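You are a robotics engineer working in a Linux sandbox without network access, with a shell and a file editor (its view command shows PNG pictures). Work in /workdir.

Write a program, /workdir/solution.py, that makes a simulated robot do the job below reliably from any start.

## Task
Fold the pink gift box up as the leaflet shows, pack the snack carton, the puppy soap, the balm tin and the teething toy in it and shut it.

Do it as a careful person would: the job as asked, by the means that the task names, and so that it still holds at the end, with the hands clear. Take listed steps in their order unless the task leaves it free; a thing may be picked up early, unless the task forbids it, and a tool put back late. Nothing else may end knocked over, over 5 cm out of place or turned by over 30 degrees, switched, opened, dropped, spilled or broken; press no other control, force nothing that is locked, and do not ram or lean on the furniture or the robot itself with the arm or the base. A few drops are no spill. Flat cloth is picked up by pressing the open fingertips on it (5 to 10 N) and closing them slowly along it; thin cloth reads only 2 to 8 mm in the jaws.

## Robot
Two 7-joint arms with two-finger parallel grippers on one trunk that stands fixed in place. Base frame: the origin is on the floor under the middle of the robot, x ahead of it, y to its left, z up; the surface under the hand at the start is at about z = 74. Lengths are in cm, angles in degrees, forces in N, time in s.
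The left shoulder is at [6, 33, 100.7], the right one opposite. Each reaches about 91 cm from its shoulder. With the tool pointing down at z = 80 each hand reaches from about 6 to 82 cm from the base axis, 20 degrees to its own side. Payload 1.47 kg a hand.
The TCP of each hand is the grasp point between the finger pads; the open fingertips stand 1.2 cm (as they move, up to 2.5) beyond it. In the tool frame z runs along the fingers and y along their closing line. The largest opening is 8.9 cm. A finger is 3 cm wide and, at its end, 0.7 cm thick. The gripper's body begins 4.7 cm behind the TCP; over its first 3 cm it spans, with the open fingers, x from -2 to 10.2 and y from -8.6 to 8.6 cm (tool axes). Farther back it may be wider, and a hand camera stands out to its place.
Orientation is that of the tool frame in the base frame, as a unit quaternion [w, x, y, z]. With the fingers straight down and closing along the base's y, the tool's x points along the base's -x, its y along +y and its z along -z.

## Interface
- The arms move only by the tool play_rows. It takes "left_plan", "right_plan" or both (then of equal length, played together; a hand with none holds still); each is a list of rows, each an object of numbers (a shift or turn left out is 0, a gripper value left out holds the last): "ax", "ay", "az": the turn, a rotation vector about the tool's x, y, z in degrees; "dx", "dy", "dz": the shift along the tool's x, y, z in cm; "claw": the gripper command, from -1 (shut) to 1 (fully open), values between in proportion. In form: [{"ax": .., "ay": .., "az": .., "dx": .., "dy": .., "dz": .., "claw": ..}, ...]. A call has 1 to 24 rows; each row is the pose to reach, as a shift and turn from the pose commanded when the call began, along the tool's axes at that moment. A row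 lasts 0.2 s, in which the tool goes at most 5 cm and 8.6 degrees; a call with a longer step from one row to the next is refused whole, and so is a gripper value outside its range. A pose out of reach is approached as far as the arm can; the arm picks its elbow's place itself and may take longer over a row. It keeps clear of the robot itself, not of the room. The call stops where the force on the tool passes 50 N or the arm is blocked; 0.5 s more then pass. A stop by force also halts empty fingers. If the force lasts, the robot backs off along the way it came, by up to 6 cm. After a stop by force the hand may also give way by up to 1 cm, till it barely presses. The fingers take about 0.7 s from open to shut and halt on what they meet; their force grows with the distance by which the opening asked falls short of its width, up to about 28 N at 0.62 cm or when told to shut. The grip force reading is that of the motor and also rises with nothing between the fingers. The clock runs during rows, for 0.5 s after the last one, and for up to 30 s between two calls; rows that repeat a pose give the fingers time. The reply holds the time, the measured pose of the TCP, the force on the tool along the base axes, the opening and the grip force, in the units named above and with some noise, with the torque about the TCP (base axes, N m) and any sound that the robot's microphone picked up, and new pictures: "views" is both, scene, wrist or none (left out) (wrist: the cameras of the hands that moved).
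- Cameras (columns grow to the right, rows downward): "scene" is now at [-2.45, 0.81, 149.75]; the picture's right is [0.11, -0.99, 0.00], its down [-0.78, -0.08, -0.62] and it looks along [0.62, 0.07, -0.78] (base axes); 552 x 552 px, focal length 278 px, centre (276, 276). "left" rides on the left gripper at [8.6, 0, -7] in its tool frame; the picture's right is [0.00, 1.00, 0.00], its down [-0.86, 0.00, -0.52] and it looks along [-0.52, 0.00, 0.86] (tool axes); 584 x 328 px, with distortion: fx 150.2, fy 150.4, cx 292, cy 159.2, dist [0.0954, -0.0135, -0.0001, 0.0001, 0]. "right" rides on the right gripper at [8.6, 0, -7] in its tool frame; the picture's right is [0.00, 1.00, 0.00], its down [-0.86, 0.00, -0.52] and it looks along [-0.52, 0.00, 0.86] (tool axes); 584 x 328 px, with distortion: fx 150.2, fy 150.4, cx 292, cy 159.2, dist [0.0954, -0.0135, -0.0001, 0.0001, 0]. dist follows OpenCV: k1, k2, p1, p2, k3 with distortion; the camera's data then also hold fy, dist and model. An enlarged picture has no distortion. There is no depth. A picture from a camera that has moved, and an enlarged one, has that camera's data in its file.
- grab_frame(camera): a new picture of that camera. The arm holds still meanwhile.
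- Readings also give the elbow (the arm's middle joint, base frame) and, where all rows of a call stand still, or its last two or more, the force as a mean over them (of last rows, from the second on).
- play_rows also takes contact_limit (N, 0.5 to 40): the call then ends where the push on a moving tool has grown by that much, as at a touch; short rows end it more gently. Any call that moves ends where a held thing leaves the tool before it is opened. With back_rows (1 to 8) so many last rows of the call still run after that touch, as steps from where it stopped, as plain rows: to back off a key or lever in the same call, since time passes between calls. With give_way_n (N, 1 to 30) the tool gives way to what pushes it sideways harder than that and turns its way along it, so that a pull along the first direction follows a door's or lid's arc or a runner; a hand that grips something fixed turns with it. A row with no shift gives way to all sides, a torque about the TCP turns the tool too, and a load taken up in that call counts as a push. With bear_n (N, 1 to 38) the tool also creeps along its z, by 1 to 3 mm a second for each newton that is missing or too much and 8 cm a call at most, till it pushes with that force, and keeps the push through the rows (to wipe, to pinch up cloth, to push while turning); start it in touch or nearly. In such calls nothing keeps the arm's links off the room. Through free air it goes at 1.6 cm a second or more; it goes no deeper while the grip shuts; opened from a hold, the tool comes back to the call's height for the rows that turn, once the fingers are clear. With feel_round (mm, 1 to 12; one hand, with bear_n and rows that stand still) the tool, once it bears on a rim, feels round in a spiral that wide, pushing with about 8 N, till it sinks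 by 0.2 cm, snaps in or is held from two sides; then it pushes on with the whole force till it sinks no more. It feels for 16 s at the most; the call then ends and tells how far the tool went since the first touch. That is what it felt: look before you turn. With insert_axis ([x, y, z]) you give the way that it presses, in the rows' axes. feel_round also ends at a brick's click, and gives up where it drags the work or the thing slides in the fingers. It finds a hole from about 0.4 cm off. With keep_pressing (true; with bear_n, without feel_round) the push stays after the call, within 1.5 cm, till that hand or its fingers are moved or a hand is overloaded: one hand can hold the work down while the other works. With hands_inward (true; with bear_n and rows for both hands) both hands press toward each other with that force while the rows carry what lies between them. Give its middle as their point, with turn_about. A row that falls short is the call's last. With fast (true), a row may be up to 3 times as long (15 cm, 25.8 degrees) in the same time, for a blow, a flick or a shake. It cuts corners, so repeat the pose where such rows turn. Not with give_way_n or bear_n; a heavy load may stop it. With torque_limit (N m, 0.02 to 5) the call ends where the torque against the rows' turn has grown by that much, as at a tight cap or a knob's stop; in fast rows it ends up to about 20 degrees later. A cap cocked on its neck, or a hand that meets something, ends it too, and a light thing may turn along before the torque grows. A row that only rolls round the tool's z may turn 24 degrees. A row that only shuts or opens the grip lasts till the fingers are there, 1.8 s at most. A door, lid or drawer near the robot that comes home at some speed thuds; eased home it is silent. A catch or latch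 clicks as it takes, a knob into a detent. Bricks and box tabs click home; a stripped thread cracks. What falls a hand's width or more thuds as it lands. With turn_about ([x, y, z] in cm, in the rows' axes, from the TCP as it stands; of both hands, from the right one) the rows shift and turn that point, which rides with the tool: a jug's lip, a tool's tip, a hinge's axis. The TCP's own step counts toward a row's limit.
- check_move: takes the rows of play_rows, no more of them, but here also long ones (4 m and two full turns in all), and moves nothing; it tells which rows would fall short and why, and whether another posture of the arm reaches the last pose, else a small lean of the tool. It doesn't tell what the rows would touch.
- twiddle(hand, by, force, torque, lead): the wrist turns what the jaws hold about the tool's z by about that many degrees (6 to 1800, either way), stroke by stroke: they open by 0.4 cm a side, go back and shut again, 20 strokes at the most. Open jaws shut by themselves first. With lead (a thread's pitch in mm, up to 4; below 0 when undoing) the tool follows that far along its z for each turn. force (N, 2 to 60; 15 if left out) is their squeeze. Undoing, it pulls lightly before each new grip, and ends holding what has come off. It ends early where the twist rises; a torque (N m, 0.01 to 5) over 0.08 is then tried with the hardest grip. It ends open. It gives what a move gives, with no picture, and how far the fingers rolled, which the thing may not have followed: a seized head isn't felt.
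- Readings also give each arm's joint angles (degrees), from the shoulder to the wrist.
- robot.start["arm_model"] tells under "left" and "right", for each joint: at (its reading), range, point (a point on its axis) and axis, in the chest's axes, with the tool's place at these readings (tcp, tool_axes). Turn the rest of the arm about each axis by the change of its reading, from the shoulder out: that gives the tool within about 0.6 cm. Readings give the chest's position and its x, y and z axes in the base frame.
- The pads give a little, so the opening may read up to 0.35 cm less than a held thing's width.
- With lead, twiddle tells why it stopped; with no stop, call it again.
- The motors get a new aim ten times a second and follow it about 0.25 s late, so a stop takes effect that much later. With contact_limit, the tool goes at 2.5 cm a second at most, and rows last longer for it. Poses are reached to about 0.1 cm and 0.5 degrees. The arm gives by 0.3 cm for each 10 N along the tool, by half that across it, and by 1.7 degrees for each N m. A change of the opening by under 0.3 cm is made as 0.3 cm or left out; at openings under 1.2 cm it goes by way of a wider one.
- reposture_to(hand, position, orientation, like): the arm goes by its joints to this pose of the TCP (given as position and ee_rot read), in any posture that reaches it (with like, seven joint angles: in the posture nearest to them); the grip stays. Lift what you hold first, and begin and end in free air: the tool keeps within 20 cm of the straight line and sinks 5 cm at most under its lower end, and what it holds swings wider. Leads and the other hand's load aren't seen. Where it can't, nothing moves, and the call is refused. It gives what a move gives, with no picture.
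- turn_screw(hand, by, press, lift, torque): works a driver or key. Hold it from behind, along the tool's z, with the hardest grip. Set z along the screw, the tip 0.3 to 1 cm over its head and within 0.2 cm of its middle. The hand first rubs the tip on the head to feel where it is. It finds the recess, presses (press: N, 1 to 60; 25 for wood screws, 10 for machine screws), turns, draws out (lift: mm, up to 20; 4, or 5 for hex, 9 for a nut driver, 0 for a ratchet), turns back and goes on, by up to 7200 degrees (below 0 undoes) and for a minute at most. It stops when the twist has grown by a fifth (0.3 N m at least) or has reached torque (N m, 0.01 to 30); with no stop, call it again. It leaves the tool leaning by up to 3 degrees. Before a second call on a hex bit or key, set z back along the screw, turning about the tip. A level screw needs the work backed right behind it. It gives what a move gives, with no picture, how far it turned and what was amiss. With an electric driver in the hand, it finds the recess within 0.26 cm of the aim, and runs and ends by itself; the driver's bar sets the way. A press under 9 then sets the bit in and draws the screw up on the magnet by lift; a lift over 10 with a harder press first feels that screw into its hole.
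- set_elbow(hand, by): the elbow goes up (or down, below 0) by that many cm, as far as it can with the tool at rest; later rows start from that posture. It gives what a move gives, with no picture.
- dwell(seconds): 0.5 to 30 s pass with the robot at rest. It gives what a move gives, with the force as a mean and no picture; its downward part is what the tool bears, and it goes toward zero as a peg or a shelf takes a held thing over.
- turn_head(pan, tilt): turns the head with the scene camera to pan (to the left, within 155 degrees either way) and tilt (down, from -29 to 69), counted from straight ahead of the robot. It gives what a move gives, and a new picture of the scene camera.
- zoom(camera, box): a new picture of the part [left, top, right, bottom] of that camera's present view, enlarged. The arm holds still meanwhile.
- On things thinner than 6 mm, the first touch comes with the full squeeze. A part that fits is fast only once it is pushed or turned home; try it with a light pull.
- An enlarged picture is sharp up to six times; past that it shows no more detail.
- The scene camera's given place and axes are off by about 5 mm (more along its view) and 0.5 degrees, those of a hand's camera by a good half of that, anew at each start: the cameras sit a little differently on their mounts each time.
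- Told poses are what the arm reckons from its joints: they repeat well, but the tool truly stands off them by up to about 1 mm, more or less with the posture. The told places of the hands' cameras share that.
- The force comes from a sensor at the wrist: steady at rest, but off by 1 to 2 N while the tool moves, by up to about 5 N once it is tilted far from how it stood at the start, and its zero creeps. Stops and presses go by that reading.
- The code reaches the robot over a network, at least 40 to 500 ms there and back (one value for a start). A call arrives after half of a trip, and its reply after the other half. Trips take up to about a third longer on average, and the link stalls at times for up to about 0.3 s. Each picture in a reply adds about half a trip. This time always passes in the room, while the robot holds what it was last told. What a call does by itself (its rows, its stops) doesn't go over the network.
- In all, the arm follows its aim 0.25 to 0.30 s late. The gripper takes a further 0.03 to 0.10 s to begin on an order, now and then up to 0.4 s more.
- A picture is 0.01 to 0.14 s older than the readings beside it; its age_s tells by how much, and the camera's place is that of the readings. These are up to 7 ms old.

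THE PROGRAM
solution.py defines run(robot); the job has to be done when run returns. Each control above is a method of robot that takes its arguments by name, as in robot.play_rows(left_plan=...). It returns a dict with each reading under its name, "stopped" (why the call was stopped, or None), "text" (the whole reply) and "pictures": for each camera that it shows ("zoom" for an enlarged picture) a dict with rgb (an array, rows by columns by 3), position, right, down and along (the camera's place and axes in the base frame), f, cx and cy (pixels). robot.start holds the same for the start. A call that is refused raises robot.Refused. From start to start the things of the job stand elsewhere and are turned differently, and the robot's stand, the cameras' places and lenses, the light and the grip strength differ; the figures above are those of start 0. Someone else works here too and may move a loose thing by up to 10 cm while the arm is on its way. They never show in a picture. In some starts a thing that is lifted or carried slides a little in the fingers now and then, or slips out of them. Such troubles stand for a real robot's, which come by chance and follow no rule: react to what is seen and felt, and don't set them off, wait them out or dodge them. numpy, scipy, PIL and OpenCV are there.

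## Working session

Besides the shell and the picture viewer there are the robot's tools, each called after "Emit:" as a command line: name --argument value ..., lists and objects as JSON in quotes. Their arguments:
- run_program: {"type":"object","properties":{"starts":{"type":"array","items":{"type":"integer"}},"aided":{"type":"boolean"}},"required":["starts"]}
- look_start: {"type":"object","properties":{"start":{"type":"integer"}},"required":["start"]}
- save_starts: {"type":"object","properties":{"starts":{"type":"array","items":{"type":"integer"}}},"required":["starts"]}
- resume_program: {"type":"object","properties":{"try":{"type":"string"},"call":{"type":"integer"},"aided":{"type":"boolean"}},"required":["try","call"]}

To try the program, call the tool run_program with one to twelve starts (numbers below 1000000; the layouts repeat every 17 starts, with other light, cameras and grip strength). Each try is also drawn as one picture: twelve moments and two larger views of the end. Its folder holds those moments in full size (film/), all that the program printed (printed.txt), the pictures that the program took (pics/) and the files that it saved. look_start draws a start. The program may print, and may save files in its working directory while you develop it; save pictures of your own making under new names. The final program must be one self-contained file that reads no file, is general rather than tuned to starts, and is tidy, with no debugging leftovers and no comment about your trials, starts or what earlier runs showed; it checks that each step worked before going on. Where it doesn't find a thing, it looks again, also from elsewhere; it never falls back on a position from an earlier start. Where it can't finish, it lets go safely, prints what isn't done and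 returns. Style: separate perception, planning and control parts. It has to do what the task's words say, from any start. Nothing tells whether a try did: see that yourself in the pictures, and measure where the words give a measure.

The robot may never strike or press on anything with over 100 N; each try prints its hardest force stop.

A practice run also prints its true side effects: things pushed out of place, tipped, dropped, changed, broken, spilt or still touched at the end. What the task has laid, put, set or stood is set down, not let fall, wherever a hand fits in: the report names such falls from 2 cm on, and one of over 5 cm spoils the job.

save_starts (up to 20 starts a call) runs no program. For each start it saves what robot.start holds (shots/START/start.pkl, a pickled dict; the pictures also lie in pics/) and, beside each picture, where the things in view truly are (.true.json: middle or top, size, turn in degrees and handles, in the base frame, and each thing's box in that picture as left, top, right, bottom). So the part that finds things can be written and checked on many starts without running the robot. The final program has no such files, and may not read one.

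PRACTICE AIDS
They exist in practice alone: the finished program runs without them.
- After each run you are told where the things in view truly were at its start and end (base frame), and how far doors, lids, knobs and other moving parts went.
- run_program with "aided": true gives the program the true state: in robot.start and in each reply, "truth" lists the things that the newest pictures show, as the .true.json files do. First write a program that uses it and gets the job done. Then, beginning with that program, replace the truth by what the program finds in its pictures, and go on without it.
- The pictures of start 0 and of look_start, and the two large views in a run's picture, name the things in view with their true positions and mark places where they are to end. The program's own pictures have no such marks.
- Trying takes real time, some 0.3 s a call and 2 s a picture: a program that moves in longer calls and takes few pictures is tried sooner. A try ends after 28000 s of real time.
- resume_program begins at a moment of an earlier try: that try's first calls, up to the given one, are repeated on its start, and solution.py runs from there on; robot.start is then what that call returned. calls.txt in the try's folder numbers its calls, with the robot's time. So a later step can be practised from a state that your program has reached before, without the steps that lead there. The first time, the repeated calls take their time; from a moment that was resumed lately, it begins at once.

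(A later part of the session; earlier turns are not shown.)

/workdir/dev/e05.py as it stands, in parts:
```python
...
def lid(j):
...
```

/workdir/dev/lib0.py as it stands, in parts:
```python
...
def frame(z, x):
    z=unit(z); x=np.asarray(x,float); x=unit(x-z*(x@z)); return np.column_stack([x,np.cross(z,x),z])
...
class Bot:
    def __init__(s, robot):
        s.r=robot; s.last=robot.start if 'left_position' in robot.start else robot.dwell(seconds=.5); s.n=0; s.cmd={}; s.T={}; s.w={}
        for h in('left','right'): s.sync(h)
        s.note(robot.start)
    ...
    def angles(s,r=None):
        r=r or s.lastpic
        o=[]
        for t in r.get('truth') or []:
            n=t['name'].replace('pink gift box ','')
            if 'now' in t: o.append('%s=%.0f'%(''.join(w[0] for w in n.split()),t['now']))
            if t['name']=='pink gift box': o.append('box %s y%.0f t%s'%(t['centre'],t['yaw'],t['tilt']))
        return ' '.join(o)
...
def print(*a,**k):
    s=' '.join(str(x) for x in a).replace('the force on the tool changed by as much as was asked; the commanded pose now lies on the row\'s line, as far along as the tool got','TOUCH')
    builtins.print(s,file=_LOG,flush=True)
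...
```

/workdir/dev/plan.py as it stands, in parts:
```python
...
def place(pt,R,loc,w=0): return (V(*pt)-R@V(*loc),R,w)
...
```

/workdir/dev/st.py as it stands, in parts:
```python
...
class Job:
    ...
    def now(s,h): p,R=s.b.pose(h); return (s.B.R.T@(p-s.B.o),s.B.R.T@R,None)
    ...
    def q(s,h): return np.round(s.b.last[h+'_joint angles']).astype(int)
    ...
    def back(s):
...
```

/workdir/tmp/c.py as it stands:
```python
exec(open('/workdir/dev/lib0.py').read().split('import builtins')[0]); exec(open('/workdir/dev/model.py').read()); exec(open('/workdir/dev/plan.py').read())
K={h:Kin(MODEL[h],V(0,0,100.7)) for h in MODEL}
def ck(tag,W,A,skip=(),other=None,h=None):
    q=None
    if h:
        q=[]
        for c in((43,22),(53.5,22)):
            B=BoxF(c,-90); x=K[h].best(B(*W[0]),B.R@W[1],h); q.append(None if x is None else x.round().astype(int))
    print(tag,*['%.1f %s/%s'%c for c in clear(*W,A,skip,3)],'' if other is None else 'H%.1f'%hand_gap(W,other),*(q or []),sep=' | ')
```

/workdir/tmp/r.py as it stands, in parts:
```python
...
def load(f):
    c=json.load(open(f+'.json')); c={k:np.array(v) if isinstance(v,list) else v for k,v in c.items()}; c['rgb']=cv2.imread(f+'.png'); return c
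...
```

```bash
mkdir -p /workdir/src; cd /workdir/src; cat > a_geometry.py <<'E'
"""Fold the pink gift box, pack the four goods into it and shut it.

The flat blank is slid to the table's edge, so that a finger gets under its panels. One hand then holds
it down while the other folds a crease well past its final angle, since card springs back. After each
step a jointed model of the box is fitted to a picture, which gives its place and checks the fold.

Parts: geometry, models, perception, planning, control. Lengths are in cm and angles in degrees.
The box frame (u, v, z) stands on the table under the middle of the box's floor; v points to the lid.
"""
import itertools
import re
from collections import namedtuple

import cv2
import numpy as np
from scipy.ndimage import map_coordinates
from scipy.spatial.transform import Rotation

# ======================================================================================================
# Geometry
# ======================================================================================================

X, Y, Z = np.eye(3)
LEFT, RIGHT = -1, 1
HAND = {LEFT: 'left', RIGHT: 'right'}
TABLE = 74.0

# Place, rotation and opening of a hand; None keeps what there is.
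Pose = namedtuple('Pose', 'p R w', defaults=(None, None, None))


class Unfinished(Exception):
    """A step can't be completed."""


def vec(*values):
    return np.array(values, float)


def norm(v):
    return np.linalg.norm(v, axis=-1)


def unit(v):
    return v / (norm(v)[..., None] + 1e-12)


def sin(angle):
    return np.sin(np.radians(angle))


def cos(angle):
    return np.cos(np.radians(angle))


def bearing(v):
    return np.degrees(np.arctan2(v[1], v[0]))


def wrap(angle, period=360):
    return (angle + period / 2) % period - period / 2


def sweep(first, last, step):
    """Values from first to last, both included, at most a step apart."""
    return np.linspace(first, last, int(np.ceil(abs(last - first) / step)) + 1)


def rot(axis, angle):
    x, y, z = axis
    cross = np.array([[0, -z, y], [z, 0, -x], [-y, x, 0]])
    return np.eye(3) + sin(angle) * cross + (1 - cos(angle)) * cross @ cross


def to_turn(R):
    return np.degrees(Rotation.from_matrix(R).as_rotvec())


def from_turn(turn):
    return rot(unit(turn), norm(turn))


def shifted(pose, *by):
    return pose._replace(p=pose.p + vec(*by))


class Frame:
    """A place and heading on the table."""

    def __init__(self, x, y, yaw, z=TABLE):
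        self.origin, self.yaw, self.R = vec(x, y, z), yaw, rot(Z, yaw)

    def to_base(self, points):
        return self.origin + np.asarray(points, float) @ self.R.T

    def to_local(self, points):
        return (points - self.origin) @ self.R

    def pose_to_base(self, pose):
        return Pose(self.to_base(pose.p), self.R @ pose.R, pose.w)

    def pose_to_local(self, pose):
        return Pose(self.to_local(pose.p), self.R.T @ pose.R, pose.w)


E
cat > b_models.py <<'E'
# ======================================================================================================
# Models: the box, the goods, the hands and the arms
# ======================================================================================================

HALF_CARD = 0.13
HALF_LENGTH, HALF_WIDTH = 8.83, 5.9
WALL, WALL_TOP, LID_LENGTH = 5.82, 0.66, 11.43
EAR_HINGE, WING_HINGE = 8.48, 7.75

Panel = namedtuple('Panel', 'parent hinge axis outline')


def cut_blank():
    """The panels of the flat blank, parents first; a positive fold angle lifts a panel."""
    def both_halves(half):
        return half + [(-u, v) for u, v in half[::-1]]

    panels = {
        'floor': Panel(None, None, None, both_halves([(8.83, -5.9), (8.83, 5.9)])),
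        'front': Panel('floor', -5.9 * Y, -X, both_halves(
            [(0.4, -10.6), (0.9, -11.0), (1.1, -11.65), (8.48, -11.65), (8.48, -5.9)])),
        'back': Panel('floor', 5.9 * Y, X, both_halves([(8.48, 5.9), (8.48, 11.73)])),
        'lid': Panel('back', 11.73 * Y, X, both_halves([(7.75, 11.73), (7.75, 23.16)])),
        'flap': Panel('lid', 23.16 * Y, X, both_halves(
            [(7.25, 23.16), (7.25, 26.0), (6.95, 27.15), (6.1, 28.0), (4.95, 28.3)])),
    }
    ear = [(8.48, 6.05), (13.7, 6.1), (14, 6.45), (14, 9.85), (11.5, 11.25), (8.48, 11.45)]
    right_half = (
        ('front ear', 'front', [(u, -v) for u, v in ear[::-1]]),
        ('back ear', 'back', ear),
        ('outer', 'floor', [(8.83, -6), (14.65, -6), (14.65, 6), (8.83, 6)]),
        ('top', '{} outer', [(14.65, -5.65), (15.31, -5.62), (15.31, 5.62), (14.65, 5.65)]),
        ('inner', '{} top', [(15.31, -5.62), (20.9, -5.3), (20.9, 5.3), (15.31, 5.62)]),
        ('wing', 'lid', [(7.75, 12), (8.9, 12.15), (9.9, 12.8), (11.2, 14.4), (12.6, 16.8),
                         (12.6, 20.75), (7.75, 22.35)]),
    )
    for side, (name, parent, outline) in itertools.product(HAND, right_half):
        panels[f'{HAND[side]} {name}'] = Panel(parent.format(HAND[side]), side * outline[0][0] * X,
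                                               -side * Y, [(side * u, v) for u, v in outline[::side]])
    return panels


class Blank:
    """The blank's panels, a map of them, and points along their edges."""

    CELL, REACH = 0.04, 30

    def __init__(self):
        self.panels = cut_blank()
        self.names = list(self.panels)
        self.map = np.zeros([round(2 * self.REACH / self.CELL)] * 2, np.uint8)
        edges = []
        for index, panel in enumerate(self.panels.values()):
            corners = np.array(panel.outline, float)
            cv2.fillPoly(self.map, [self._cells(corners)], index + 1)
            for a, b in zip(corners, np.roll(corners, -1, axis=0)):
                count, (du, dv) = int(norm(b - a) / 0.4), unit(b - a)
                edges += [(*(a + (b - a) * (i + 0.5) / count), 0, dv, -du, 0, index) for i in range(count)]
        edges = np.array(edges)
        self.points, self.normals, self.owners = edges[:, :3], edges[:, 3:6], edges[:, 6].astype(int)
        parents = np.array([self.names.index(p.parent or 'floor') for p in self.panels.values()] + [-1])
        beyond = self.panel_at(self.points + 0.1 * self.normals)
        self.is_cut = (parents[self.owners] != beyond) & (parents[beyond] != self.owners)
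        self.rim = self.points[beyond < 0]

    def _cells(self, points):
        cells = np.round((points[:, :2] + self.REACH) / self.CELL)
        return np.clip(cells, 0, len(self.map) - 1).astype(np.int32)

    def panel_at(self, points):
        """Index of the panel at each point of the flat blank, or -1."""
        cells = self._cells(points)
        return self.map[cells[:, 1], cells[:, 0]].astype(int) - 1

    def carried_by(self, name):
        """Indices of a panel and of all that hang on it."""
        children = [child for child, panel in self.panels.items() if panel.parent == name]
        return [self.names.index(name)] + [i for child in children for i in self.carried_by(child)]


BLANK = Blank()


class Box(Frame):
    """The box: its place and the angle of each crease."""

    def __init__(self, state):
        super().__init__(state['x'], state['y'], state['yaw'])
        self.state = {**dict.fromkeys(BLANK.names[1:], 0.0), **state}
        frames = {'floor': (self.R, self.origin + HALF_CARD * Z)}
        for name in BLANK.names[1:]:
            panel = BLANK.panels[name]
            R, offset = frames[panel.parent]
            folded = R @ rot(panel.axis, self[name])
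            frames[name] = (folded, offset + (R - folded) @ panel.hinge)
        self.panel_R, self.panel_offset = map(np.array, zip(*frames.values()))

    def __getitem__(self, name):
        return self.state[name]

    def changed(self, changes):
        return Box({**self.state, **changes})

    def turn(self, directions, owners):
        return np.einsum('nij,nj->ni', self.panel_R[owners], directions)

    def carry(self, points, owners):
        """Where points of the flat blank are now."""
        return self.turn(points, owners) + self.panel_offset[owners]

    def outlines(self):
        return [np.array(panel.outline) @ R[:, :2].T + offset
                for panel, R, offset in zip(BLANK.panels.values(), self.panel_R, self.panel_offset)]

    def depth(self, eye, rays):
        """How far each ray goes till it meets card."""
        nearest = np.full(len(rays), np.inf)
        for index, (R, offset) in enumerate(zip(self.panel_R, self.panel_offset)):
            start, along = (eye - offset) @ R, rays @ R
            length = (np.sign(start[2]) * HALF_CARD - start[2]) / (along[:, 2] + 1e-9)
            hit = (length > 0) & (BLANK.panel_at(start + along * length[:, None]) == index)
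            nearest[hit] = np.minimum(nearest, length)[hit]
        return nearest


OPEN = 8.9
HAND_CAMERA = Pose(vec(8.6, 0, -7), np.column_stack([Y, vec(-0.855, 0, -0.519), vec(-0.519, 0, 0.855)]))


def tip_depth(w):
    """How far the fingertips stand beyond the TCP at an opening."""
    return np.sqrt(5.5 ** 2 - (w / 2 - 0.9) ** 2) - 3.0


def tip_corners(w=0, fingers=(1, -1)):
    """Corners of the fingertips and of the plates on their backs, from the point between the tips."""
    corners = ((1.4, 0, 0.12), (1.4, 0.66, 0), (0.75, 1.25, 0.9))
    return np.array([(sx * x, finger * (w / 2 + y), -z)
                     for finger in fingers for sx in (-1, 1) for x, y, z in corners])


class Arm:
    """Kinematics of one arm."""

    def __init__(self, side, model, chest):
        self.side, self.zero, self.limits = side, np.array(model['at']), np.array(model['range'])
        self.points, self.axes = np.array(model['point']) + chest, unit(np.array(model['axis']))
        self.tcp = np.array(model['tcp']) + chest
        self.tool = Rotation.from_matrix(np.array(model['tool_axes']).T).as_matrix()

    def forward(self, joints):
        """The tool's pose, and a point and the direction of each joint's axis."""
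        R, offset, points, axes = np.eye(3), np.zeros(3), [], []
        turns = Rotation.from_rotvec(self.axes * np.radians(joints - self.zero)[:, None]).as_matrix()
        for point, axis, turn in zip(self.points, self.axes, turns):
            points.append(R @ point + offset)
            axes.append(R @ axis)
            R, offset = R @ turn, offset + R @ (point - turn @ point)
        return Pose(R @ self.tcp + offset, R @ self.tool), np.array(points), np.array(axes)

    def solve(self, pose, joints, margin=4):
        """Joint angles near the given ones that reach a pose, or None."""
        for _ in range(40):
            tool, points, axes = self.forward(joints)
            error = np.r_[pose.p - tool.p, 30 * np.radians(to_turn(pose.R @ tool.R.T))]
            if norm(error) < 0.02:
                return joints
            J = np.vstack([np.cross(axes, tool.p - points).T, 30 * axes.T])
            step = np.degrees(J.T @ np.linalg.solve(J @ J.T + 4 * np.eye(6), error))
            step *= min(1, 20 / np.abs(step).max())
            joints = np.clip(joints + step, self.limits[:, 0] + margin, self.limits[:, 1] - margin)
        return None

    def posture(self, pose):
        """Joint angles for a pose, with the elbow up and slightly out and far from the limits, or None."""
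        def strain(q):
            return (0.5 * abs(q[2] + 20) + 0.1 * abs(q[4]) + 3 * max(0, 15 - q[5]) + max(0, -20 - q[1])
                    + max(0, abs(q[6]) - 100) + max(0, abs(q[0]) - 140))

        swing = self.side * bearing(pose.p - self.points[0])
        seeds = itertools.product((0, -40, 40), (0, -70, 70), (-120, 0, 120))
        found = [self.solve(pose, vec(swing - 0.7 * q3, 35, q3, 100, q5, 70, q7)) for q3, q5, q7 in seeds]
        return min((q for q in found if q is not None), key=strain, default=None)

    def hull(self, joints, hand):
        """Balls (x, y, z, radius) that together cover the hand and the forearm."""
        def chain(a, b, radius):
            return [(*(a + (b - a) * t), radius) for t in sweep(0, 1, 0.6 * radius / norm(b - a))]

        def on_hand(*point):
            return hand.p + hand.R @ vec(*point)

        points, half = self.forward(joints)[1], hand.w / 2
        balls = chain(points[3], points[5], 7) + chain(points[5], on_hand(0, 0, -9), 6)
        balls += chain(on_hand(9, 0, -8.3), on_hand(3.5, 0, -12.5), 2.5) + [(*on_hand(-4.4, 0, -10), 3.2)]
        for finger in (1, -1):
            root = on_hand(0, finger * (half + 0.8), -2)
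            balls += chain(on_hand(0, finger * (half + 0.3), 1.4), root, 2.1)
            balls += chain(root, on_hand(0, finger * (half + 4), -5.5), 2.1)
        return balls


E
cat > c_perception.py <<'E'
# ======================================================================================================
# Perception
# ======================================================================================================

def chroma(rgb):
    """Red and blue against green, whatever the brightness."""
    r, g, b = np.moveaxis(rgb, -1, 0)
    return (r - g) / (r + g + 12), (b - g) / (b + g + 12)


def sample(image, pixels, outside=np.nan):
    return map_coordinates(image, [pixels[..., 1], pixels[..., 0]], order=1, cval=outside)


class Chart:
    """A grid on a level plane, to see pictures from above; rows run along x and columns along y."""

    def __init__(self, x_range, y_range, z=TABLE, cell=0.5):
        self.corner, self.cell = vec(x_range[0], y_range[0]), cell
        self.x, self.y = np.meshgrid(np.arange(*x_range, cell), np.arange(*y_range, cell), indexing='ij')
        self.points = np.dstack([self.x, self.y, np.full_like(self.x, z)])

    def pixels(self, points):
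        return ((points[..., :2] - self.corner) / self.cell)[..., ::-1]

    def show(self, view, image):
        return cv2.remap(image, view.project(self.points).astype(np.float32), None, cv2.INTER_LINEAR)

    def draw(self, polygons):
        mask = np.zeros(self.x.shape, np.uint8)
        for polygon in polygons:
            cv2.fillPoly(mask, [np.round(self.pixels(polygon) * 16).astype(np.int32)], 1, shift=4)
        return mask


class Camera:
    """What is learnt about a camera: how it sits on its mount, and how the grey table looks in it."""

    def __init__(self, name, picture, play):
        self.name, self.play, self.mount, self.grey = name, vec(*play), np.zeros(6), None
        self.f, self.centre = picture['f'], vec(picture['cx'], picture['cy'])
        self.size = vec(*picture['rgb'].shape[1::-1])


class View:
    """An undistorted picture, with the balls that cover the arms at that moment."""

    def __init__(self, camera, picture, hull):
        self.camera, self.hull = camera, np.array(hull)
        self.f, self.centre = picture['f'], vec(picture['cx'], picture['cy']) - 0.5
        self.told = Pose(np.array(picture['position']),
                         np.column_stack([picture['right'], picture['down'], picture['along']]))
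        rgb = cv2.GaussianBlur(picture['rgb'].astype(np.float32), (0, 0), 0.8)
        if camera.grey is None:
            camera.grey = self._table_colour(rgb)
        self.rgb = rgb * (170 / camera.grey)
        self.red, self.blue = chroma(self.rgb)
        self.pink = np.clip((self.red + np.minimum(0, self.blue + 0.02)) / 0.13, 0, 1)

    def _table_colour(self, rgb):
        colours = Chart((50, 85), (-25, 55), cell=1).show(self, rgb).reshape(-1, 3)
        colours = colours[colours.min(axis=1) > 70]
        vividness = np.hypot(*chroma(colours))
        return np.median(colours[vividness <= np.percentile(vividness, 35)], axis=0)

    def pose(self):
        mount = self.camera.mount
        return Pose(self.told.p + self.told.R @ mount[:3], self.told.R @ from_turn(mount[3:]))

    def project(self, points):
        eye, R, _ = self.pose()
        local = (points - eye) @ R
        return self.centre + self.f * local[..., :2] / np.maximum(local[..., 2:], 0.1)

    def drop(self, points, z=TABLE):
        """Where the lines of sight through points meet a level plane."""
        eye = self.pose().p
        return eye + (points - eye) * ((z - eye[2]) / (points[..., 2:] - eye[2]))

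    def scale(self, points):
        """Pixels per cm."""
        eye, R, _ = self.pose()
        return self.f / np.maximum((points - eye) @ R[:, 2], 0.1)

    def shows(self, points):
        """Which points are in the picture and not in line with an arm."""
        eye, R, _ = self.pose()
        pixels, rays = self.project(points), unit(points - eye)
        shown = ((pixels > 2) & (pixels < vec(*self.pink.shape[::-1]) - 3)).all(axis=-1)
        offsets, radii = self.hull[:, :3] - eye, self.hull[:, 3]
        cones = np.sqrt(np.maximum(0, 1 - (radii / norm(offsets)) ** 2))
        shown &= (rays @ unit(offsets).T < cones).all(axis=-1)
        if self.camera.name != 'scene':
            across, down, along = np.moveaxis(rays @ R, -1, 0)
            between_fingers = (np.abs(across) < 0.3 * along) & (down < 0.7 * along)
            shown &= (down < 0.14 * along) | between_fingers
        return shown


class Edges:
    """The points of the box at which pink should end in a view: its outline, and its grey cut edges."""

    def __init__(self, box, view, panels=None):
        chosen = np.isin(BLANK.owners, panels) if panels else slice(None)
        flat, owners, eye = BLANK.points[chosen], BLANK.owners[chosen], view.pose().p
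        face, outward = box.panel_R[owners, :, 2], box.turn(BLANK.normals[chosen], owners)
        facing = (unit(eye - box.carry(flat, owners)) * face).sum(axis=1)
        flat = flat + np.outer(np.sign(facing), HALF_CARD * Z)
        points = box.carry(flat, owners)
        rays, distance, along = unit(points - eye), norm(points - eye), np.cross(face, outward)
        aside = unit(np.cross(rays, along)) * np.sign(facing)[:, None]
        behind = box.depth(eye, unit(points + 0.3 * aside - eye)) - distance
        cut_shows = BLANK.is_cut[chosen] & ((rays * outward).sum(axis=1) < -0.55) & (behind > 1)
        keep = (view.shows(points) & (np.abs(facing) > 0.08) & (np.isinf(behind) | cut_shows)
                & (box.depth(eye, rays) > distance - 0.5))
        self.view, self.flat, self.owners, points = view, flat[keep], owners[keep], points[keep]
        self.pixels, self.scale = view.project(points), view.scale(points)
        normals = unit(view.project(points + 0.1 * along[keep]) - self.pixels)[:, ::-1] * (1, -1)
        out = view.project(points + 0.1 * aside[keep]) - self.pixels
        self.normals = normals * np.sign((normals * out).sum(axis=1))[:, None]
        self.offsets = np.zeros(len(points))

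    def _pink(self, offsets):
        steps = (self.normals * self.scale[:, None])[:, None] * offsets[:, None]
        return sample(self.view.pink, self.pixels[:, None] + steps)

    def match(self, reach):
        """Note for each point how far outward the nearest end of pink lies (nan: none within reach)."""
        offsets = np.arange(-reach - 0.16, reach + 0.17, 0.04)
        pink = self._pink(offsets)
        inside = sum(pink[:, i:i - 8] for i in range(4)) / 4
        outside = sum(pink[:, 8 - i:pink.shape[1] - i] for i in range(4)) / 4
        fall, offsets = np.nan_to_num(inside - outside), offsets[5:-5]
        before, peak, after = fall[:, :-2], fall[:, 1:-1], fall[:, 2:]
        merit = np.where((peak > 0.25) & (peak >= before) & (peak > after),
                         peak * (1.3 - np.abs(offsets) / reach), 0)
        at = np.arange(len(merit)), merit.argmax(axis=1)
        bend = np.maximum(2 * peak[at] - before[at] - after[at], 1e-6)
        self.offsets = np.where(merit[at] > 0, offsets[at[1]] + 0.02 * (after[at] - before[at]) / bend, np.nan)
        return self

    def misfit(self, box):
        moved = self.view.project(box.carry(self.flat, self.owners)) - self.pixels
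        return ((moved * self.normals).sum(axis=1) / self.scale - self.offsets)[~np.isnan(self.offsets)]

    def support(self, reach=0.2):
        """How many of the points are borne out by the picture, and how many there are."""
        return int(np.isfinite(self.match(reach).offsets).sum()), len(self.offsets)


def robust_step(misfit, values, spread):
    """Improve values, each counted in its own uncertainty from 0, so that most misfits vanish."""
    errors = misfit(values)
    J = np.column_stack([(misfit(values + 1e-3 * e) - errors) / 1e-3 for e in np.eye(len(values))])
    step = np.zeros(len(values))
    for _ in range(6):
        weighted = J.T / (spread ** 2 * (1 + ((errors + J @ step) / spread) ** 2) ** 2)
        step = -np.linalg.solve(weighted @ J + np.eye(len(values)), weighted @ errors + values)
    return values + step


def fit_box(box, views, creases=(), calibrate=False):
    """Fit the box's place and the named creases to views; to calibrate, also the cameras' mounts."""
    names = ['x', 'y', 'yaw', *creases]
    play = vec(2, 2, 4, *[6] * len(creases))
    cameras = list({view.camera: None for view in views}) if calibrate else []

    def build(values):
        for camera, mount in zip(cameras, values[len(names):].reshape(-1, 6)):
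            camera.mount = mount * camera.play
        return box.changed({name: box[name] + value * p for name, value, p in zip(names, values, play)})

    def misfit(values):
        guess = build(values)
        return np.concatenate([edges.misfit(guess) for edges in matches])

    best = np.concatenate([np.zeros(len(names))] + [camera.mount / camera.play for camera in cameras])
    for reach in (2.0, 1.4, 0.9, 0.5, 0.3, 0.3):
        matches = [Edges(build(best), view).match(reach) for view in views]
        best = robust_step(misfit, best, 0.5 * reach)
    return build(best)


def fits(box, view):
    found, count = Edges(box, view).support()
    return found >= max(40, 0.55 * count)


def scan_crease(box, view, name, angles):
    """The box with that angle of one crease which the picture bears out best."""
    def merit(angle):
        found, count = Edges(box.changed({name: angle}), view, BLANK.carried_by(name)).support(0.25)
        return found - 0.4 * count - 0.01 * abs(angle - box[name])

    return box.changed({name: max(angles, key=merit)})


def search_box(box, view):
    """Look all over the table for the outline of the box, folded as it is."""
    chart = Chart((5, 125), (-45, 85))
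    pink = chart.show(view, view.pink)
    evidence = np.where(view.shows(chart.points), 2 * pink - 1, 0).astype(np.float32)
    x, y = box.origin[:2]
    patch = Chart((x - 33, x + 33), (y - 33, y + 33))
    results = []
    for yaw in np.arange(-270, 90, 4):
        shape = patch.draw([view.drop(outline) for outline in box.changed({'yaw': yaw}).outlines()])
        template = 2.0 * shape - cv2.dilate(shape, np.ones((9, 9), np.uint8))
        _, merit, _, (column, row) = cv2.minMaxLoc(
            cv2.matchTemplate(evidence, template.astype(np.float32), cv2.TM_CCORR))
        results.append((merit, chart.x[row, column] + 33, chart.y[row, column] + 33, yaw))
    return box.changed(dict(zip(('x', 'y', 'yaw'), max(results)[1:])))


E
cat > /workdir/tmp/t1.py <<'E'
import pickle,json,time
exec(''.join(open('/workdir/src/'+f).read() for f in('a_geometry.py','b_models.py','c_perception.py')))
np.set_printoptions(precision=2,suppress=True)
ims=[]
for i in range(17):
    s=pickle.load(open(f'/workdir/shots/{i}/start.pkl','rb'))
    T=json.load(open(f'/workdir/shots/{i}/pics/000_scene.true.json')); T=T if isinstance(T,list) else T['things']; t=[x for x in T if x['name']=='pink gift box'][0]
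    hull={}
    for sd,h in HAND.items():
        a=Arm(sd,s['arm_model'][h],vec(*s['chest position'])); q=s[h+'_ee_rot']
        hull[h]=a.hull(np.array(s[h+'_joint angles']),Pose(np.array(s[h+'_position']),Rotation.from_quat([*q[1:],q[0]]).as_matrix(),8.9))
    V={}
    for n,p in s['pictures'].items():
        p=dict(p)
        if 'dist' in p:
            K=np.array([[p['f'],0,p['cx']-.5],[0,p['fy'],p['cy']-.5],[0,0,1]]); K2=K.copy(); K2[1,1]=p['f']; p['rgb']=cv2.undistort(p['rgb'],K,p['dist'],None,K2)
        V[n]=View(Camera(n,p,(.4,.4,.8,.4,.4,.4) if n=='scene' else (.25,)*6),p,sum((v for k,v in hull.items() if k!=n),[]))
    t0=time.time(); b=search_box(Box(dict(x=55,y=20,yaw=-90)),V['scene']); t1=time.time(); b2=fit_box(b,[V['scene']]); t2=time.time(); b3=fit_box(b2,list(V.values()),calibrate=True)
    e=lambda b: vec(b['x']-t['centre'][0],b['y']-t['centre'][1],wrap(b['yaw']-t['yaw']))
    print(i,e(b),e(b2),e(b3),[Edges(b3,v).support(.3) for v in V.values()],'%.2f %.2f'%(t1-t0,t2-t1))
    if i in(0,3,5,12): ims.append(np.vstack([cv2.resize((V[n].pink*255).astype(np.uint8)[a:c],(440,240)) for n,a,c in(('scene',120,420),('right',0,328))]))
cv2.imwrite('/workdir/tmp/a.png',np.hstack(ims))
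E
cd /workdir; python3 tmp/t1.py
```

```text
0 [-0.1 -0.9 -2. ] [-0.1 -0.9 -2. ] [-0.1 -0.9 -2. ] [(0, 330), (0, 196), (0, 332)] 0.68 0.07
1 [-0.4  0.   0. ] [-0.55  0.16  0.74] [-0.25 -0.32 -1.05] [(9, 272), (0, 19), (51, 296)] 0.56 0.10
2 [-0.4 -1.   0. ] [-0.4 -1.   0. ] [-0.4 -1.   0. ] [(0, 301), (0, 193), (0, 329)] 0.59 0.08
3 [ 1.1  0.4 -1. ] [ 1.1  0.4 -1. ] [-0.67  0.06  0.07] [(0, 274), (9, 176), (0, 311)] 0.29 0.05
4 [ 0.6  1.3 -1. ] [ 0.6  1.3 -1. ] [ 0.6  1.3 -1. ] [(0, 311), (0, 187), (0, 348)] 0.29 0.04
5 [-0.5 -0.3  2. ] [-0.5 -0.3  2. ] [-0.5 -0.3  2. ] [(0, 282), (0, 222), (0, 337)] 0.29 0.04
6 [-1.  0.  1.] [-1.  0.  1.] [-1.  0.  1.] [(0, 289), (0, 64), (0, 277)] 0.31 0.04
7 [0.5 0.6 1. ] [0.5 0.6 1. ] [-0.57 -0.67 -1.01] [(0, 274), (19, 131), (3, 318)] 0.31 0.04
8 [-0.3  0.8  0. ] [-0.56  0.76 -0.02] [-0.57  0.76 -0.02] [(1, 284), (0, 21), (0, 321)] 0.25 0.04
9 [-0.9  1.2  0. ] [-1.27  1.27 -0.32] [-0.38  1.24 -0.19] [(14, 311), (0, 0), (20, 348)] 0.63 0.08
10 [-0.4  0.4  1. ] [-0.4  0.4  1. ] [0.14 0.04 0.13] [(0, 291), (0, 180), (20, 298)] 0.41 0.04
11 [ 0.4 -0.8 -1. ] [ 0.4 -0.8 -1. ] [ 0.32 -1.17 -0.7 ] [(0, 277), (1, 243), (0, 347)] 0.35 0.04
12 [-0.6  0.3 -1. ] [-0.6  0.3 -1. ] [-0.6  0.3 -1. ] [(0, 303), (0, 218), (0, 342)] 0.32 0.04
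13 [0.3 0.  0. ] [0.3 0.  0. ] [0.3 0.  0. ] [(0, 199), (0, 158), (0, 273)] 0.29 0.04
14 [ 0.7  0.7 -2. ] [ 1.01  0.69 -2.11] [ 1.73 -0.14 -2.12] [(0, 290), (5, 199), (0, 336)] 0.30 0.04
15 [-0.1  0.6  1. ] [-0.57  0.03 -0.08] [0.06 0.15 0.87] [(9, 328), (7, 227), (30, 366)] 0.31 0.04
16 [ 0.1 -0.4 -2. ] [ 0.1 -0.4 -2. ] [ 0.1 -0.4 -2. ] [(0, 291), (0, 167), (0, 339)] 0.54 0.04
```

View /workdir/tmp/a.png

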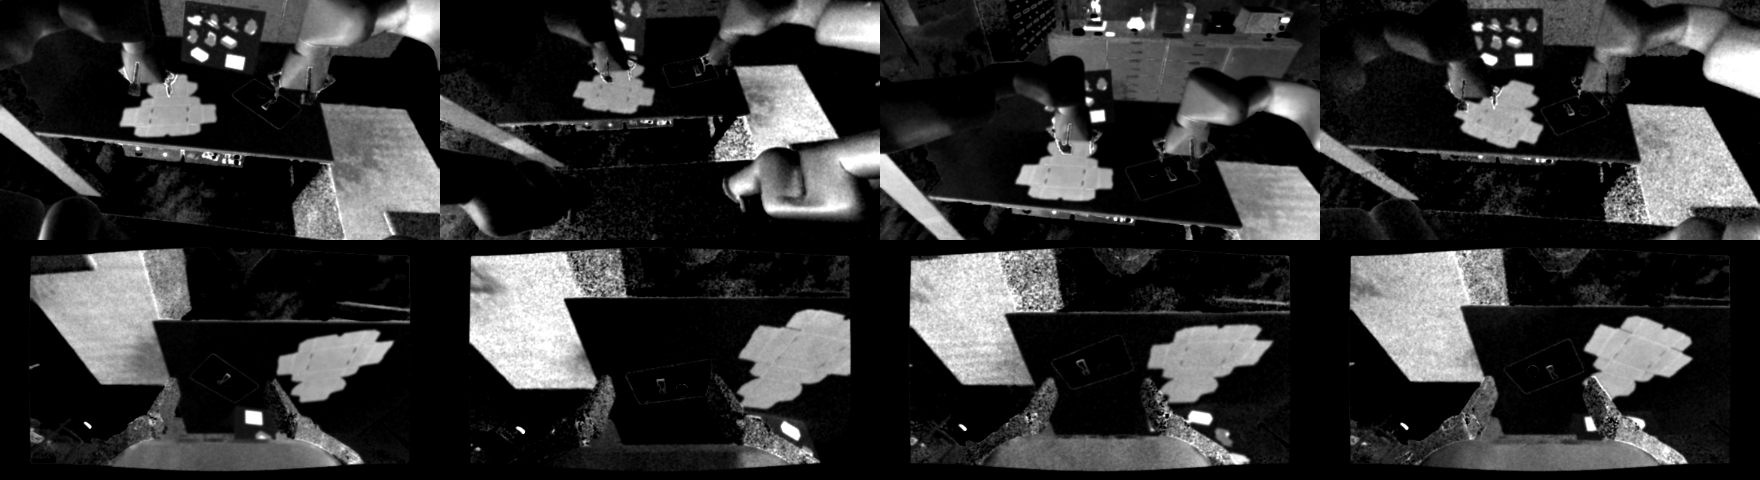

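```bash
cd /workdir/src; python3 - <<'E'
s=open('c_perception.py').read()
a=s.index("    def _pink(self, offsets):"); b=s.index("    def misfit(self, box):")
s=s[:a]+'''    def match(self, reach):
        """Note for each point how far outward the nearest end of pink lies (nan: none within reach)."""
        self.offsets = find_falls(self.view.pink, self.pixels, self.normals, reach * self.scale) / self.scale
        return self

'''+s[b:]
s=s.replace("/ 0.13, 0, 1)","/ 0.1, 0, 1)")
s=s.replace('''class Chart:''','''def find_falls(image, pixels, directions, reach):
    """How many pixels along each direction a strong, near fall of the image lies (nan: none in reach)."""
    span = np.ceil(reach.max(initial=0)) + 3
    offsets = np.arange(-span, span + 0.1, 0.5)
    values = sample(image, pixels[:, None] + directions[:, None] * offsets[:, None])
    windows = np.lib.stride_tricks.sliding_window_view(values, 11, axis=1)
    fall, offsets = np.nan_to_num(windows @ (np.arange(5, -6, -1) / 15)), offsets[6:-6]
    before, peak, after = fall[:, :-2], fall[:, 1:-1], fall[:, 2:]
    nearness = 1.4 - np.abs(offsets) / reach[:, None]
    merit = np.where((peak > 0.25) & (peak >= before) & (peak > after) & (nearness > 0.4), peak * nearness, 0)
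    at = np.arange(len(merit)), merit.argmax(axis=1)
    bend = np.maximum(2 * peak[at] - before[at] - after[at], 1e-6)
    return np.where(merit[at] > 0, offsets[at[1]] + 0.25 * (after[at] - before[at]) / bend, np.nan)


class Chart:''')
s+='''def find_table_edge(view):
    """A frame on the table's near edge, headed like a box whose front is along it; None if not seen."""
    chart = Chart((25, 70), (-30, 55), cell=0.2)
    rgb = cv2.blur(chart.show(view, view.rgb), (5, 1))
    light = rgb.mean(axis=2)
    table = (np.hypot(*chroma(rgb)) < 0.04) & (light > 100) & view.shows(chart.points)
    table_beyond = np.all([np.roll(table, -rows, axis=0) for rows in range(3, 25, 3)], axis=0)
    rise = (np.roll(light, -1, axis=0) - np.roll(light, 1, axis=0)) / (light + 10)
    evidence = np.clip(rise, 0, 0.3) * table_beyond
    ys, xs, lines = chart.y[0, ::3], np.arange(30, 62, 0.1), []
    for turn in np.arange(-5, 5.1, 0.2):
        points = np.dstack(np.broadcast_arrays(xs[:, None] - (ys - 20) * sin(turn), ys))
        merit = sample(evidence, chart.pixels(points), 0).mean(axis=1)
        lines.append((merit.max(), xs[merit.argmax()], turn))
    merit, x, turn = max(lines)
    return Frame(x, 20, turn - 90) if merit > 0.015 else None


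class Clutter:
    """Everything on the table but the box, as a map of distances."""

    def __init__(self, view, box, edge):
        self.chart = chart = Chart((10, 115), (-45, 80))
        rgb = chart.show(view, cv2.GaussianBlur(view.rgb, (0, 0), 1))
        light = rgb.mean(axis=2)
        contrast = cv2.morphologyEx(light, cv2.MORPH_GRADIENT, np.ones((3, 3), np.uint8)) / (light + 10)
        card = cv2.dilate(chart.draw([view.drop(outline) for outline in box.outlines()]), np.ones((7, 7)))
        taken = (((np.hypot(*chroma(rgb)) > 0.07) | (contrast > 0.15)) & view.shows(chart.points)
                 & (card == 0) & (edge.to_local(chart.points)[..., 1] > 1.5))
        _, labels, stats, _ = cv2.connectedComponentsWithStats(taken.astype(np.uint8))
        taken &= stats[labels, cv2.CC_STAT_AREA] > 20
        self.distances = cv2.distanceTransform((~taken).astype(np.uint8), cv2.DIST_L2, 5) * chart.cell

    def distance(self, points):
        return sample(self.distances, self.chart.pixels(points), 0)


'''
open('c_perception.py','w').write(s)
E
cat > e_planning.py <<'E'
# ======================================================================================================
# Planning: where the box is worked on, and the hands' poses for each fold, in the box frame
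# ======================================================================================================

EDGE_TO_MIDDLE = 2.0
DRAG_POINT = vec(0, 6, 0)
LID_HINGE = vec(0, HALF_WIDTH, WALL + HALF_CARD)


def plan_work_place(edge, clutter):
    """Where the blank juts over the table's edge as near to the right arm as the clutter allows."""
    room = np.vstack([BLANK.rim, [(24, v, 0) for v in range(12)]])
    places = [Frame(*edge.to_base((u, EDGE_TO_MIDDLE, 0))[:2], edge.yaw) for u in np.arange(2, -6.1, -0.5)]
    return max(places, key=lambda place: min(2.5, clutter.distance(place.to_base(room)).min()))


def plan_slide(start, goal, edge, clutter):
    """Frames through which the flat blank goes from start to goal; it turns where there is room."""
    first, last = start.to_base(DRAG_POINT), goal.to_base(DRAG_POINT)
    yaw = start.yaw + wrap(goal.yaw - start.yaw)

    def route(*stations):
        frames = []
        for (a, yaw_a), (b, yaw_b) in zip(stations, stations[1:]):
            for t in sweep(0, 1, 1 / max(1, norm(b - a) / 2, abs(yaw_b - yaw_a) / 8))[1:]:
                heading = yaw_a + (yaw_b - yaw_a) * t
                frames.append(Frame(*(a + (b - a) * t - rot(Z, heading) @ DRAG_POINT)[:2], heading))
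        gaps = clutter.distance(np.array([frame.to_base(BLANK.rim[::4]) for frame in frames])).min(axis=1)
        length = sum(norm(b - a) for (a, _), (b, _) in zip(stations, stations[1:]))
        return length + len(stations) + 2 * (np.maximum(0, 3 - gaps) ** 2).sum(), frames

    routes = [route((first, start.yaw), (last, yaw))]
    if abs(yaw - start.yaw) > 8:
        spots = [edge.to_base((u, v, 0)) for u in range(-16, 5, 4) for v in range(8, 25, 4)]
        routes += [route((first, start.yaw), (spot, start.yaw), (spot, yaw), (last, yaw)) for spot in spots]
    return min(routes, key=lambda found: found[0])[1]


def leaning(toward_u, toward_v, camera):
    """Fingers down with the camera at a bearing, then the hand leant toward u and v by these angles."""
    upright = rot(Z, camera) @ np.diag([1.0, -1, -1])
    return from_turn(vec(-toward_v, toward_u, 0)) @ upright


def outward(side):
    return 90 - 90 * side


def tips_at(point, R, w=0, spot=(0, 0, 0)):
    """The pose that puts a spot of the hand, counted from between the fingertips, at a point."""
    return Pose(vec(*point) - R @ (vec(*spot) + tip_depth(w) * Z), R, w)


def touching_spot(R, corners, normal, softness=0.03):
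    """Where the corners first meet a face with this normal."""
    height = corners @ R.T @ normal
    return np.average(corners, axis=0, weights=np.exp((height.min() - height) / softness))


def tips_against(point, normal, R):
    """Shut fingertips that touch a panel over a point of its middle plane."""
    return tips_at(point + normal * (HALF_CARD - (tip_corners() @ R.T @ normal).min()), R)


def holding_pose(side, u, v, w=0, lean_v=0):
    R = leaning(side * 25, lean_v, outward(side))
    return tips_at((side * u, v, 0.5), R, w, touching_spot(R, tip_corners(w), Z))


def back_lift_pose(angle, aside=0):
    """Left fingertips behind the far end of the lid, with the back wall at an angle."""
    up, behind = vec(0, cos(angle), sin(angle)), vec(0, sin(angle), -cos(angle))
    R = rot(Z, np.interp(angle, [10, 50], [20, 0])) @ leaning(-np.interp(angle, [60, 120], [55, 35]), 0, 90)
    return tips_against(vec(-5.5 - aside, HALF_WIDTH, HALF_CARD) + 19.2 * up, behind, R)


def back_press_pose(angle, radius=4.6):
    """Left fingertips on the outside of the back wall."""
    up, behind = vec(0, cos(angle), sin(angle)), vec(0, sin(angle), -cos(angle))
    R = leaning(-20, np.interp(angle, [80, 95, 110, 120, 150], [45, 33, 18, 8, 0]), 90)
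    point = vec(-4.5, HALF_WIDTH, HALF_CARD) + radius * up + HALF_CARD * behind
    return tips_at(point, R, 0, touching_spot(R, tip_corners(), behind))


def front_wall_pose(angle):
    """The side of the right fingers on the outside of the front wall."""
    up, before = vec(0, -cos(angle), sin(angle)), vec(0, -sin(angle), -cos(angle))
    lean, overlap = np.interp(angle, [40, 120], [38, 28]), np.interp(angle, [0, 25, 50], [2.0, 1.5, 1.1])
    slant = max(0, 90 - lean - angle)
    point = (vec(5, -HALF_WIDTH, HALF_CARD) + up * (5.75 - overlap * cos(slant))
             + before * (HALF_CARD + overlap * sin(slant)))
    return tips_at(point, leaning(0, -lean, 90), 0, (1.5, 0, 0))


def back_ear_pose(side, angle):
    """Shut fingertips low on the outside of a back ear."""
    along, normal = vec(side * cos(angle), -sin(angle), 0), vec(side * sin(angle), cos(angle), 0)
    R = leaning(side * np.interp(angle, [0, 90, 115, 160], [30, 35, 27, 5]),
                np.interp(angle, [0, 40, 90, 115, 160], [15, 10, -10, -17, -25]), outward(side))
    radius = np.interp(angle, [40, 90], [4.8, 3.9])
    pose = tips_against(vec(side * EAR_HINGE, HALF_WIDTH, 0) + radius * along, normal, R)
    return shifted(pose, 0, 0, 0.6 - (tip_corners() @ R[2]).min())


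def front_ear_pose(side, angle):
    """One finger on the outside of a front ear and the other before the front wall, to pinch both."""
    along, normal = vec(side * cos(angle), sin(angle), 0), vec(side * sin(angle), -cos(angle), 0)
    R = leaning(side * np.interp(angle, [0, 60, 120], [18, 12, 3]), np.interp(angle, [20, 90], [-7, 0]),
                outward(side))
    finger = np.sign(R[1, 1])
    corners = tip_corners(0, [finger])
    tip = 3.6 * along - R @ touching_spot(R, corners, normal, 0.35)
    tip += normal * (HALF_CARD - ((tip + corners @ R.T) @ normal).min())
    w = max(tip[1] + HALF_CARD + np.interp(angle, [95, 125], [1.8, 0]), 1.3)
    point = (side * EAR_HINGE + tip[0], tip[1] - HALF_WIDTH, np.interp(angle, [90, 125], [0.7, 2.0]))
    return tips_at(point, R, w, (0, finger * w / 2, 0))


def side_wall_top(side, v, raised):
    return vec(side * (HALF_LENGTH + WALL * cos(raised)), v, HALF_CARD + WALL * sin(raised))


def side_roll_pose(side, v, raised, rolled, lean, radius=None, lean_v=0, w=4.5, top=None):
    """The inner finger on the inner wall, which is rolled by an angle against the raised outer wall.

    With no radius the finger's back pushes the panel's free edge; with no opening the outer finger
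    rests on the outer wall.
    """
    def direction(angle):
        return vec(side * cos(angle), 0, sin(angle))

    if top is None:
        top = (np.interp(rolled, [0, 30, 115, 180], [0, 16, 105, 90]) if raised > 45
               else np.interp(rolled, [0, 30, 180], [0, 16, 170]))
    R = leaning(side * lean, lean_v, 90)
    finger = -side * np.sign(R[0, 1])
    crest, normal = side_wall_top(side, v, raised), direction(raised + rolled - 90)
    if radius is not None:
        spot = touching_spot(R, tip_corners(0, [finger]), normal, 0.05)
    elif raised + rolled + lean < 90:
        radius, spot = 5.57, vec(0, finger * 1.25, -2.2)
    else:
        radius, spot = 4.27, vec(0, finger * 1.25, -0.9)
    tip = (crest + WALL_TOP * direction(raised + top) + radius * direction(raised + rolled)
           + HALF_CARD * normal - R @ spot)
    tip[1] = v
    if w is None:
        w = max((tip - crest) @ (finger * R[:, 1]) + HALF_CARD, 0.5)
    return tips_at(tip, R, w, (0, finger * w / 2, 0))


def side_raise_pose(side, v, raised, lean, lean_v):
    """The outer finger's pad under the top of the outer wall."""
    R = leaning(side * lean, lean_v, 90)
    return tips_at(side_wall_top(side, v, raised), R, 4.5, (0, side * np.sign(R[0, 1]) * 2.1, -1.2))


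def side_pinch_pose(side):
    return tips_at((side * 8.5, -2, 3.2), leaning(0, -15, 90), 3)


def front_pinch_pose(side):
    return tips_at((side * 3.2, -HALF_WIDTH, 2.6), leaning(side * 8, 0, outward(side)), 2.4)


def with_lid(pose, lid):
    """A pose planned for an upright lid, for one that leans forward by an angle."""
    turn = rot(X, lid)
    return Pose(LID_HINGE + turn @ (pose.p - LID_HINGE), turn @ pose.R, pose.w)


def flap_pose(angle, w=0):
    """The right hand gripping the tuck flap from its side."""
    turn = rot(X, angle)
    point = LID_HINGE + LID_LENGTH * Z + turn @ vec(4.2, 0, 2.4)
    return tips_at(point, turn @ leaning(70, 0, 0))._replace(w=w)


def wing_pose(side, angle):
    """One pad on the outside of a wing and the other behind the lid, to pinch both."""
    R = leaning(side * 45, 0, outward(side))
    hinge = vec(side * WING_HINGE, HALF_WIDTH - np.interp(angle, [0, 30, 70, 110], [0, 0.6, 0.6, 0]), 13.2)
    radius = np.interp(angle, [0, 60, 110, 170], [3.6, 4.1, 4.1, 3.2])
    point = hinge + radius * vec(side * cos(angle), -sin(angle), 0)
    w = max(HALF_WIDTH + HALF_CARD - point[1] + np.interp(angle, [100, 130], [1.2, 0]), 1.3) * (angle < 170)
    return tips_at(point, R, w, (-1.4, -np.sign(R[1, 1]) * w / 2, 0))


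def lid_grip_pose(lid, flap, lean, w=None, gap=0.1):
    """The left hand astride the lid's front crease: one finger bends the flap in, one is on the lid."""
    R = leaning(-5, -lean, 180)
    finger = -np.sign(R[1, 1])
    crease = LID_HINGE + rot(X, lid) @ vec(3, 0, LID_LENGTH)
    _, flap_normal, flap_along = rot(X, lid + flap).T
    tip = crease + 3.2 * flap_along
    tip += flap_normal * (HALF_CARD - (tip_corners(0, [finger]) @ R.T @ flap_normal).min())
    if w is None:
        lid_normal = rot(X, lid) @ Y
        w = (HALF_CARD + gap - (tip - crease) @ lid_normal) / (-finger * R[:, 1] @ lid_normal)
    return tips_at(tip, R, w, (0, finger * w / 2, 0))


def lid_press_pose(lid):
    """The rear finger of the left hand on top of the lid."""
    R = leaning(-5, -18, 180)
    return tips_at(LID_HINGE + rot(X, lid) @ vec(3, HALF_CARD, 7.5), R, 6, (0, 3 * np.sign(R[1, 1]), 0))


def backstop_pose():
    """Right fingertips behind the back wall."""
    R = leaning(48, 14, 90)
    return tips_at((4, HALF_WIDTH + HALF_CARD, 2.3), R, 0, touching_spot(R, tip_corners(), Y))


E
cat > /workdir/tmp/t2.py <<'E'
O={}; exec(open('/workdir/tmp/c.py').read(),O)
exec(''.join(open('/workdir/src/'+f).read() for f in('a_geometry.py','b_models.py','c_perception.py','e_planning.py')))
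def d(t,a,b):
    e=(np.abs(a[0]-b[0]).max(),np.abs(a[1]-b[1]).max(),abs(a[2]-b[2]))
    if max(e)>.015: print(t,np.round(e,3))
for a in(55,90,128): d('back',O['back_pose'](a,0,2),back_lift_pose(a,2))
for a in(128,160): d('bp',O['back_press'](a),back_press_pose(a))
for a in(-12,30,90,160):
    d('f',O['front_pose'](a),front_wall_pose(a)); d('flap',O['flap_pose'](a,3),flap_pose(a,3))
    for s in(1,-1): d(('be',a),O['bear_pose'](s,a),back_ear_pose(s,a)); d('fe',O['fear_pose'](s,a),front_ear_pose(s,a)); d('w',O['wing_pose'](s,a+18),wing_pose(s,a+18))
for s in(1,-1):
    for a in((0,0,12),(13,68,3),(13,78,18),(12,110,30,3.2)): d('s',O['side_pose'](s,-5,*a),side_roll_pose(s,-5,*a))
    d('s2',O['side_pose'](s,-2.5,88,120,15,3.8,15,None),side_roll_pose(s,-2.5,88,120,15,3.8,-15,None)); d('r',O['raise_pose'](s,-2.5,72,33,1.2,4.5,10),side_raise_pose(s,-2.5,72,33,-10))
d('lid',O['lid_pose'](50,120,17,gap=.3),lid_grip_pose(50,120,17,gap=.3)); d('stop',O['stop_pose'](),backstop_pose())
# low parts of right hand
W=[back_ear_pose(1,a) for a in range(-40,150,10)]+[shifted(back_ear_pose(1,-40),5,1.5,.3),holding_pose(1,18.5,1.3,5),backstop_pose(),side_raise_pose(1,-5,22,55,0),side_raise_pose(1,-3.5,40,55,0)]
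for k,w in enumerate(W):
    Q=w.p+np.vstack(list(O['hand_parts'](w.w).values()))@w.R.T; Q=Q[Q[:,2]<3.4]; i=Q[:,0].argmax()
    if Q[i,0]>19: print(k,Q[i].round(1),Q[Q[:,0]>19][:,2].min().round(1))
for a in(-40,-20,0,20,40,60): O['ck'](a,back_ear_pose(1,a),dict(back=90,front=90,bearR=max(a,-18)),('bearR',))
A={s:Arm(s,O['MODEL'][h],vec(0,0,100.7)) for s,h in HAND.items()}
for x,y in((41.6,18),(41.6,25),(52.5,18),(52.5,22)):
    F=Frame(x,y,-90); G=Frame(x+7,y-2,-90); bad=[]
    L=[(F,-1,'bl%d'%a,back_lift_pose(a,4)) for a in(3,8,20,30,40,50)]+[(F,1,'hold',shifted(holding_pose(1,2,0),0,0,z)) for z in(0,10)]+[(F,1,'fw%d'%a,front_wall_pose(a)) for a in(0,90,160)]+[(F,s,'be%d'%a,back_ear_pose(s,a)) for s in HAND for a in(-40,60,150)]+[(F,s,'fe%d'%a,front_ear_pose(s,a)) for s in HAND for a in(-40,60,150)]+[(G,1,'fp',front_pinch_pose(1)),(G,1,'stop',backstop_pose()),(G,1,'wing',wing_pose(1,0)),(F,-1,'bp80',back_press_pose(80))]
    print(x,y,[(s,n) for f,s,n,w in L if A[s].posture(f.pose_to_base(w)) is None])
E
python3 /workdir/tmp/t2.py
```

```text
('be', -12) [0.1  0.04 0.  ]
('be', -12) [0.1  0.04 0.  ]
('be', 30) [0.06 0.03 0.  ]
('be', 30) [0.06 0.03 0.  ]
12 [23.5  1.3  3.4] 3.3
13 [23.2  0.2  3.3] 3.1
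20 [19.9 -1.2  3.2] 1.6
22 [22.8 -5.7  3.1] 1.8
23 [20.7 -4.2  3.3] 3.3
-40 | 1.7 body/wingR | 2.0 link+1/bearR | 2.7 link+1/wingR | 
-20 | 1.6 link+1/bearR | 2.2 body/wingR | 2.2 pad+1/outerR | 
0 | 0.7 pad+1/outerR | 0.9 pad+1/topR | 1.0 pad-1/outerR | 
20 | 0.3 pad-1/outerR | 0.3 pad-1/topR | 0.4 pad+1/topR | 
40 | 0.3 pad-1/outerR | 0.4 pad+1/outerR | 0.5 pad-1/topR | 
60 | 0.3 pad-1/outerR | 0.3 pad+1/outerR | 1.1 box/wingR | 
41.6 18 []
41.6 25 []
52.5 18 [(-1, 'bp80')]
52.5 22 [(1, 'stop'), (-1, 'bp80')]
```

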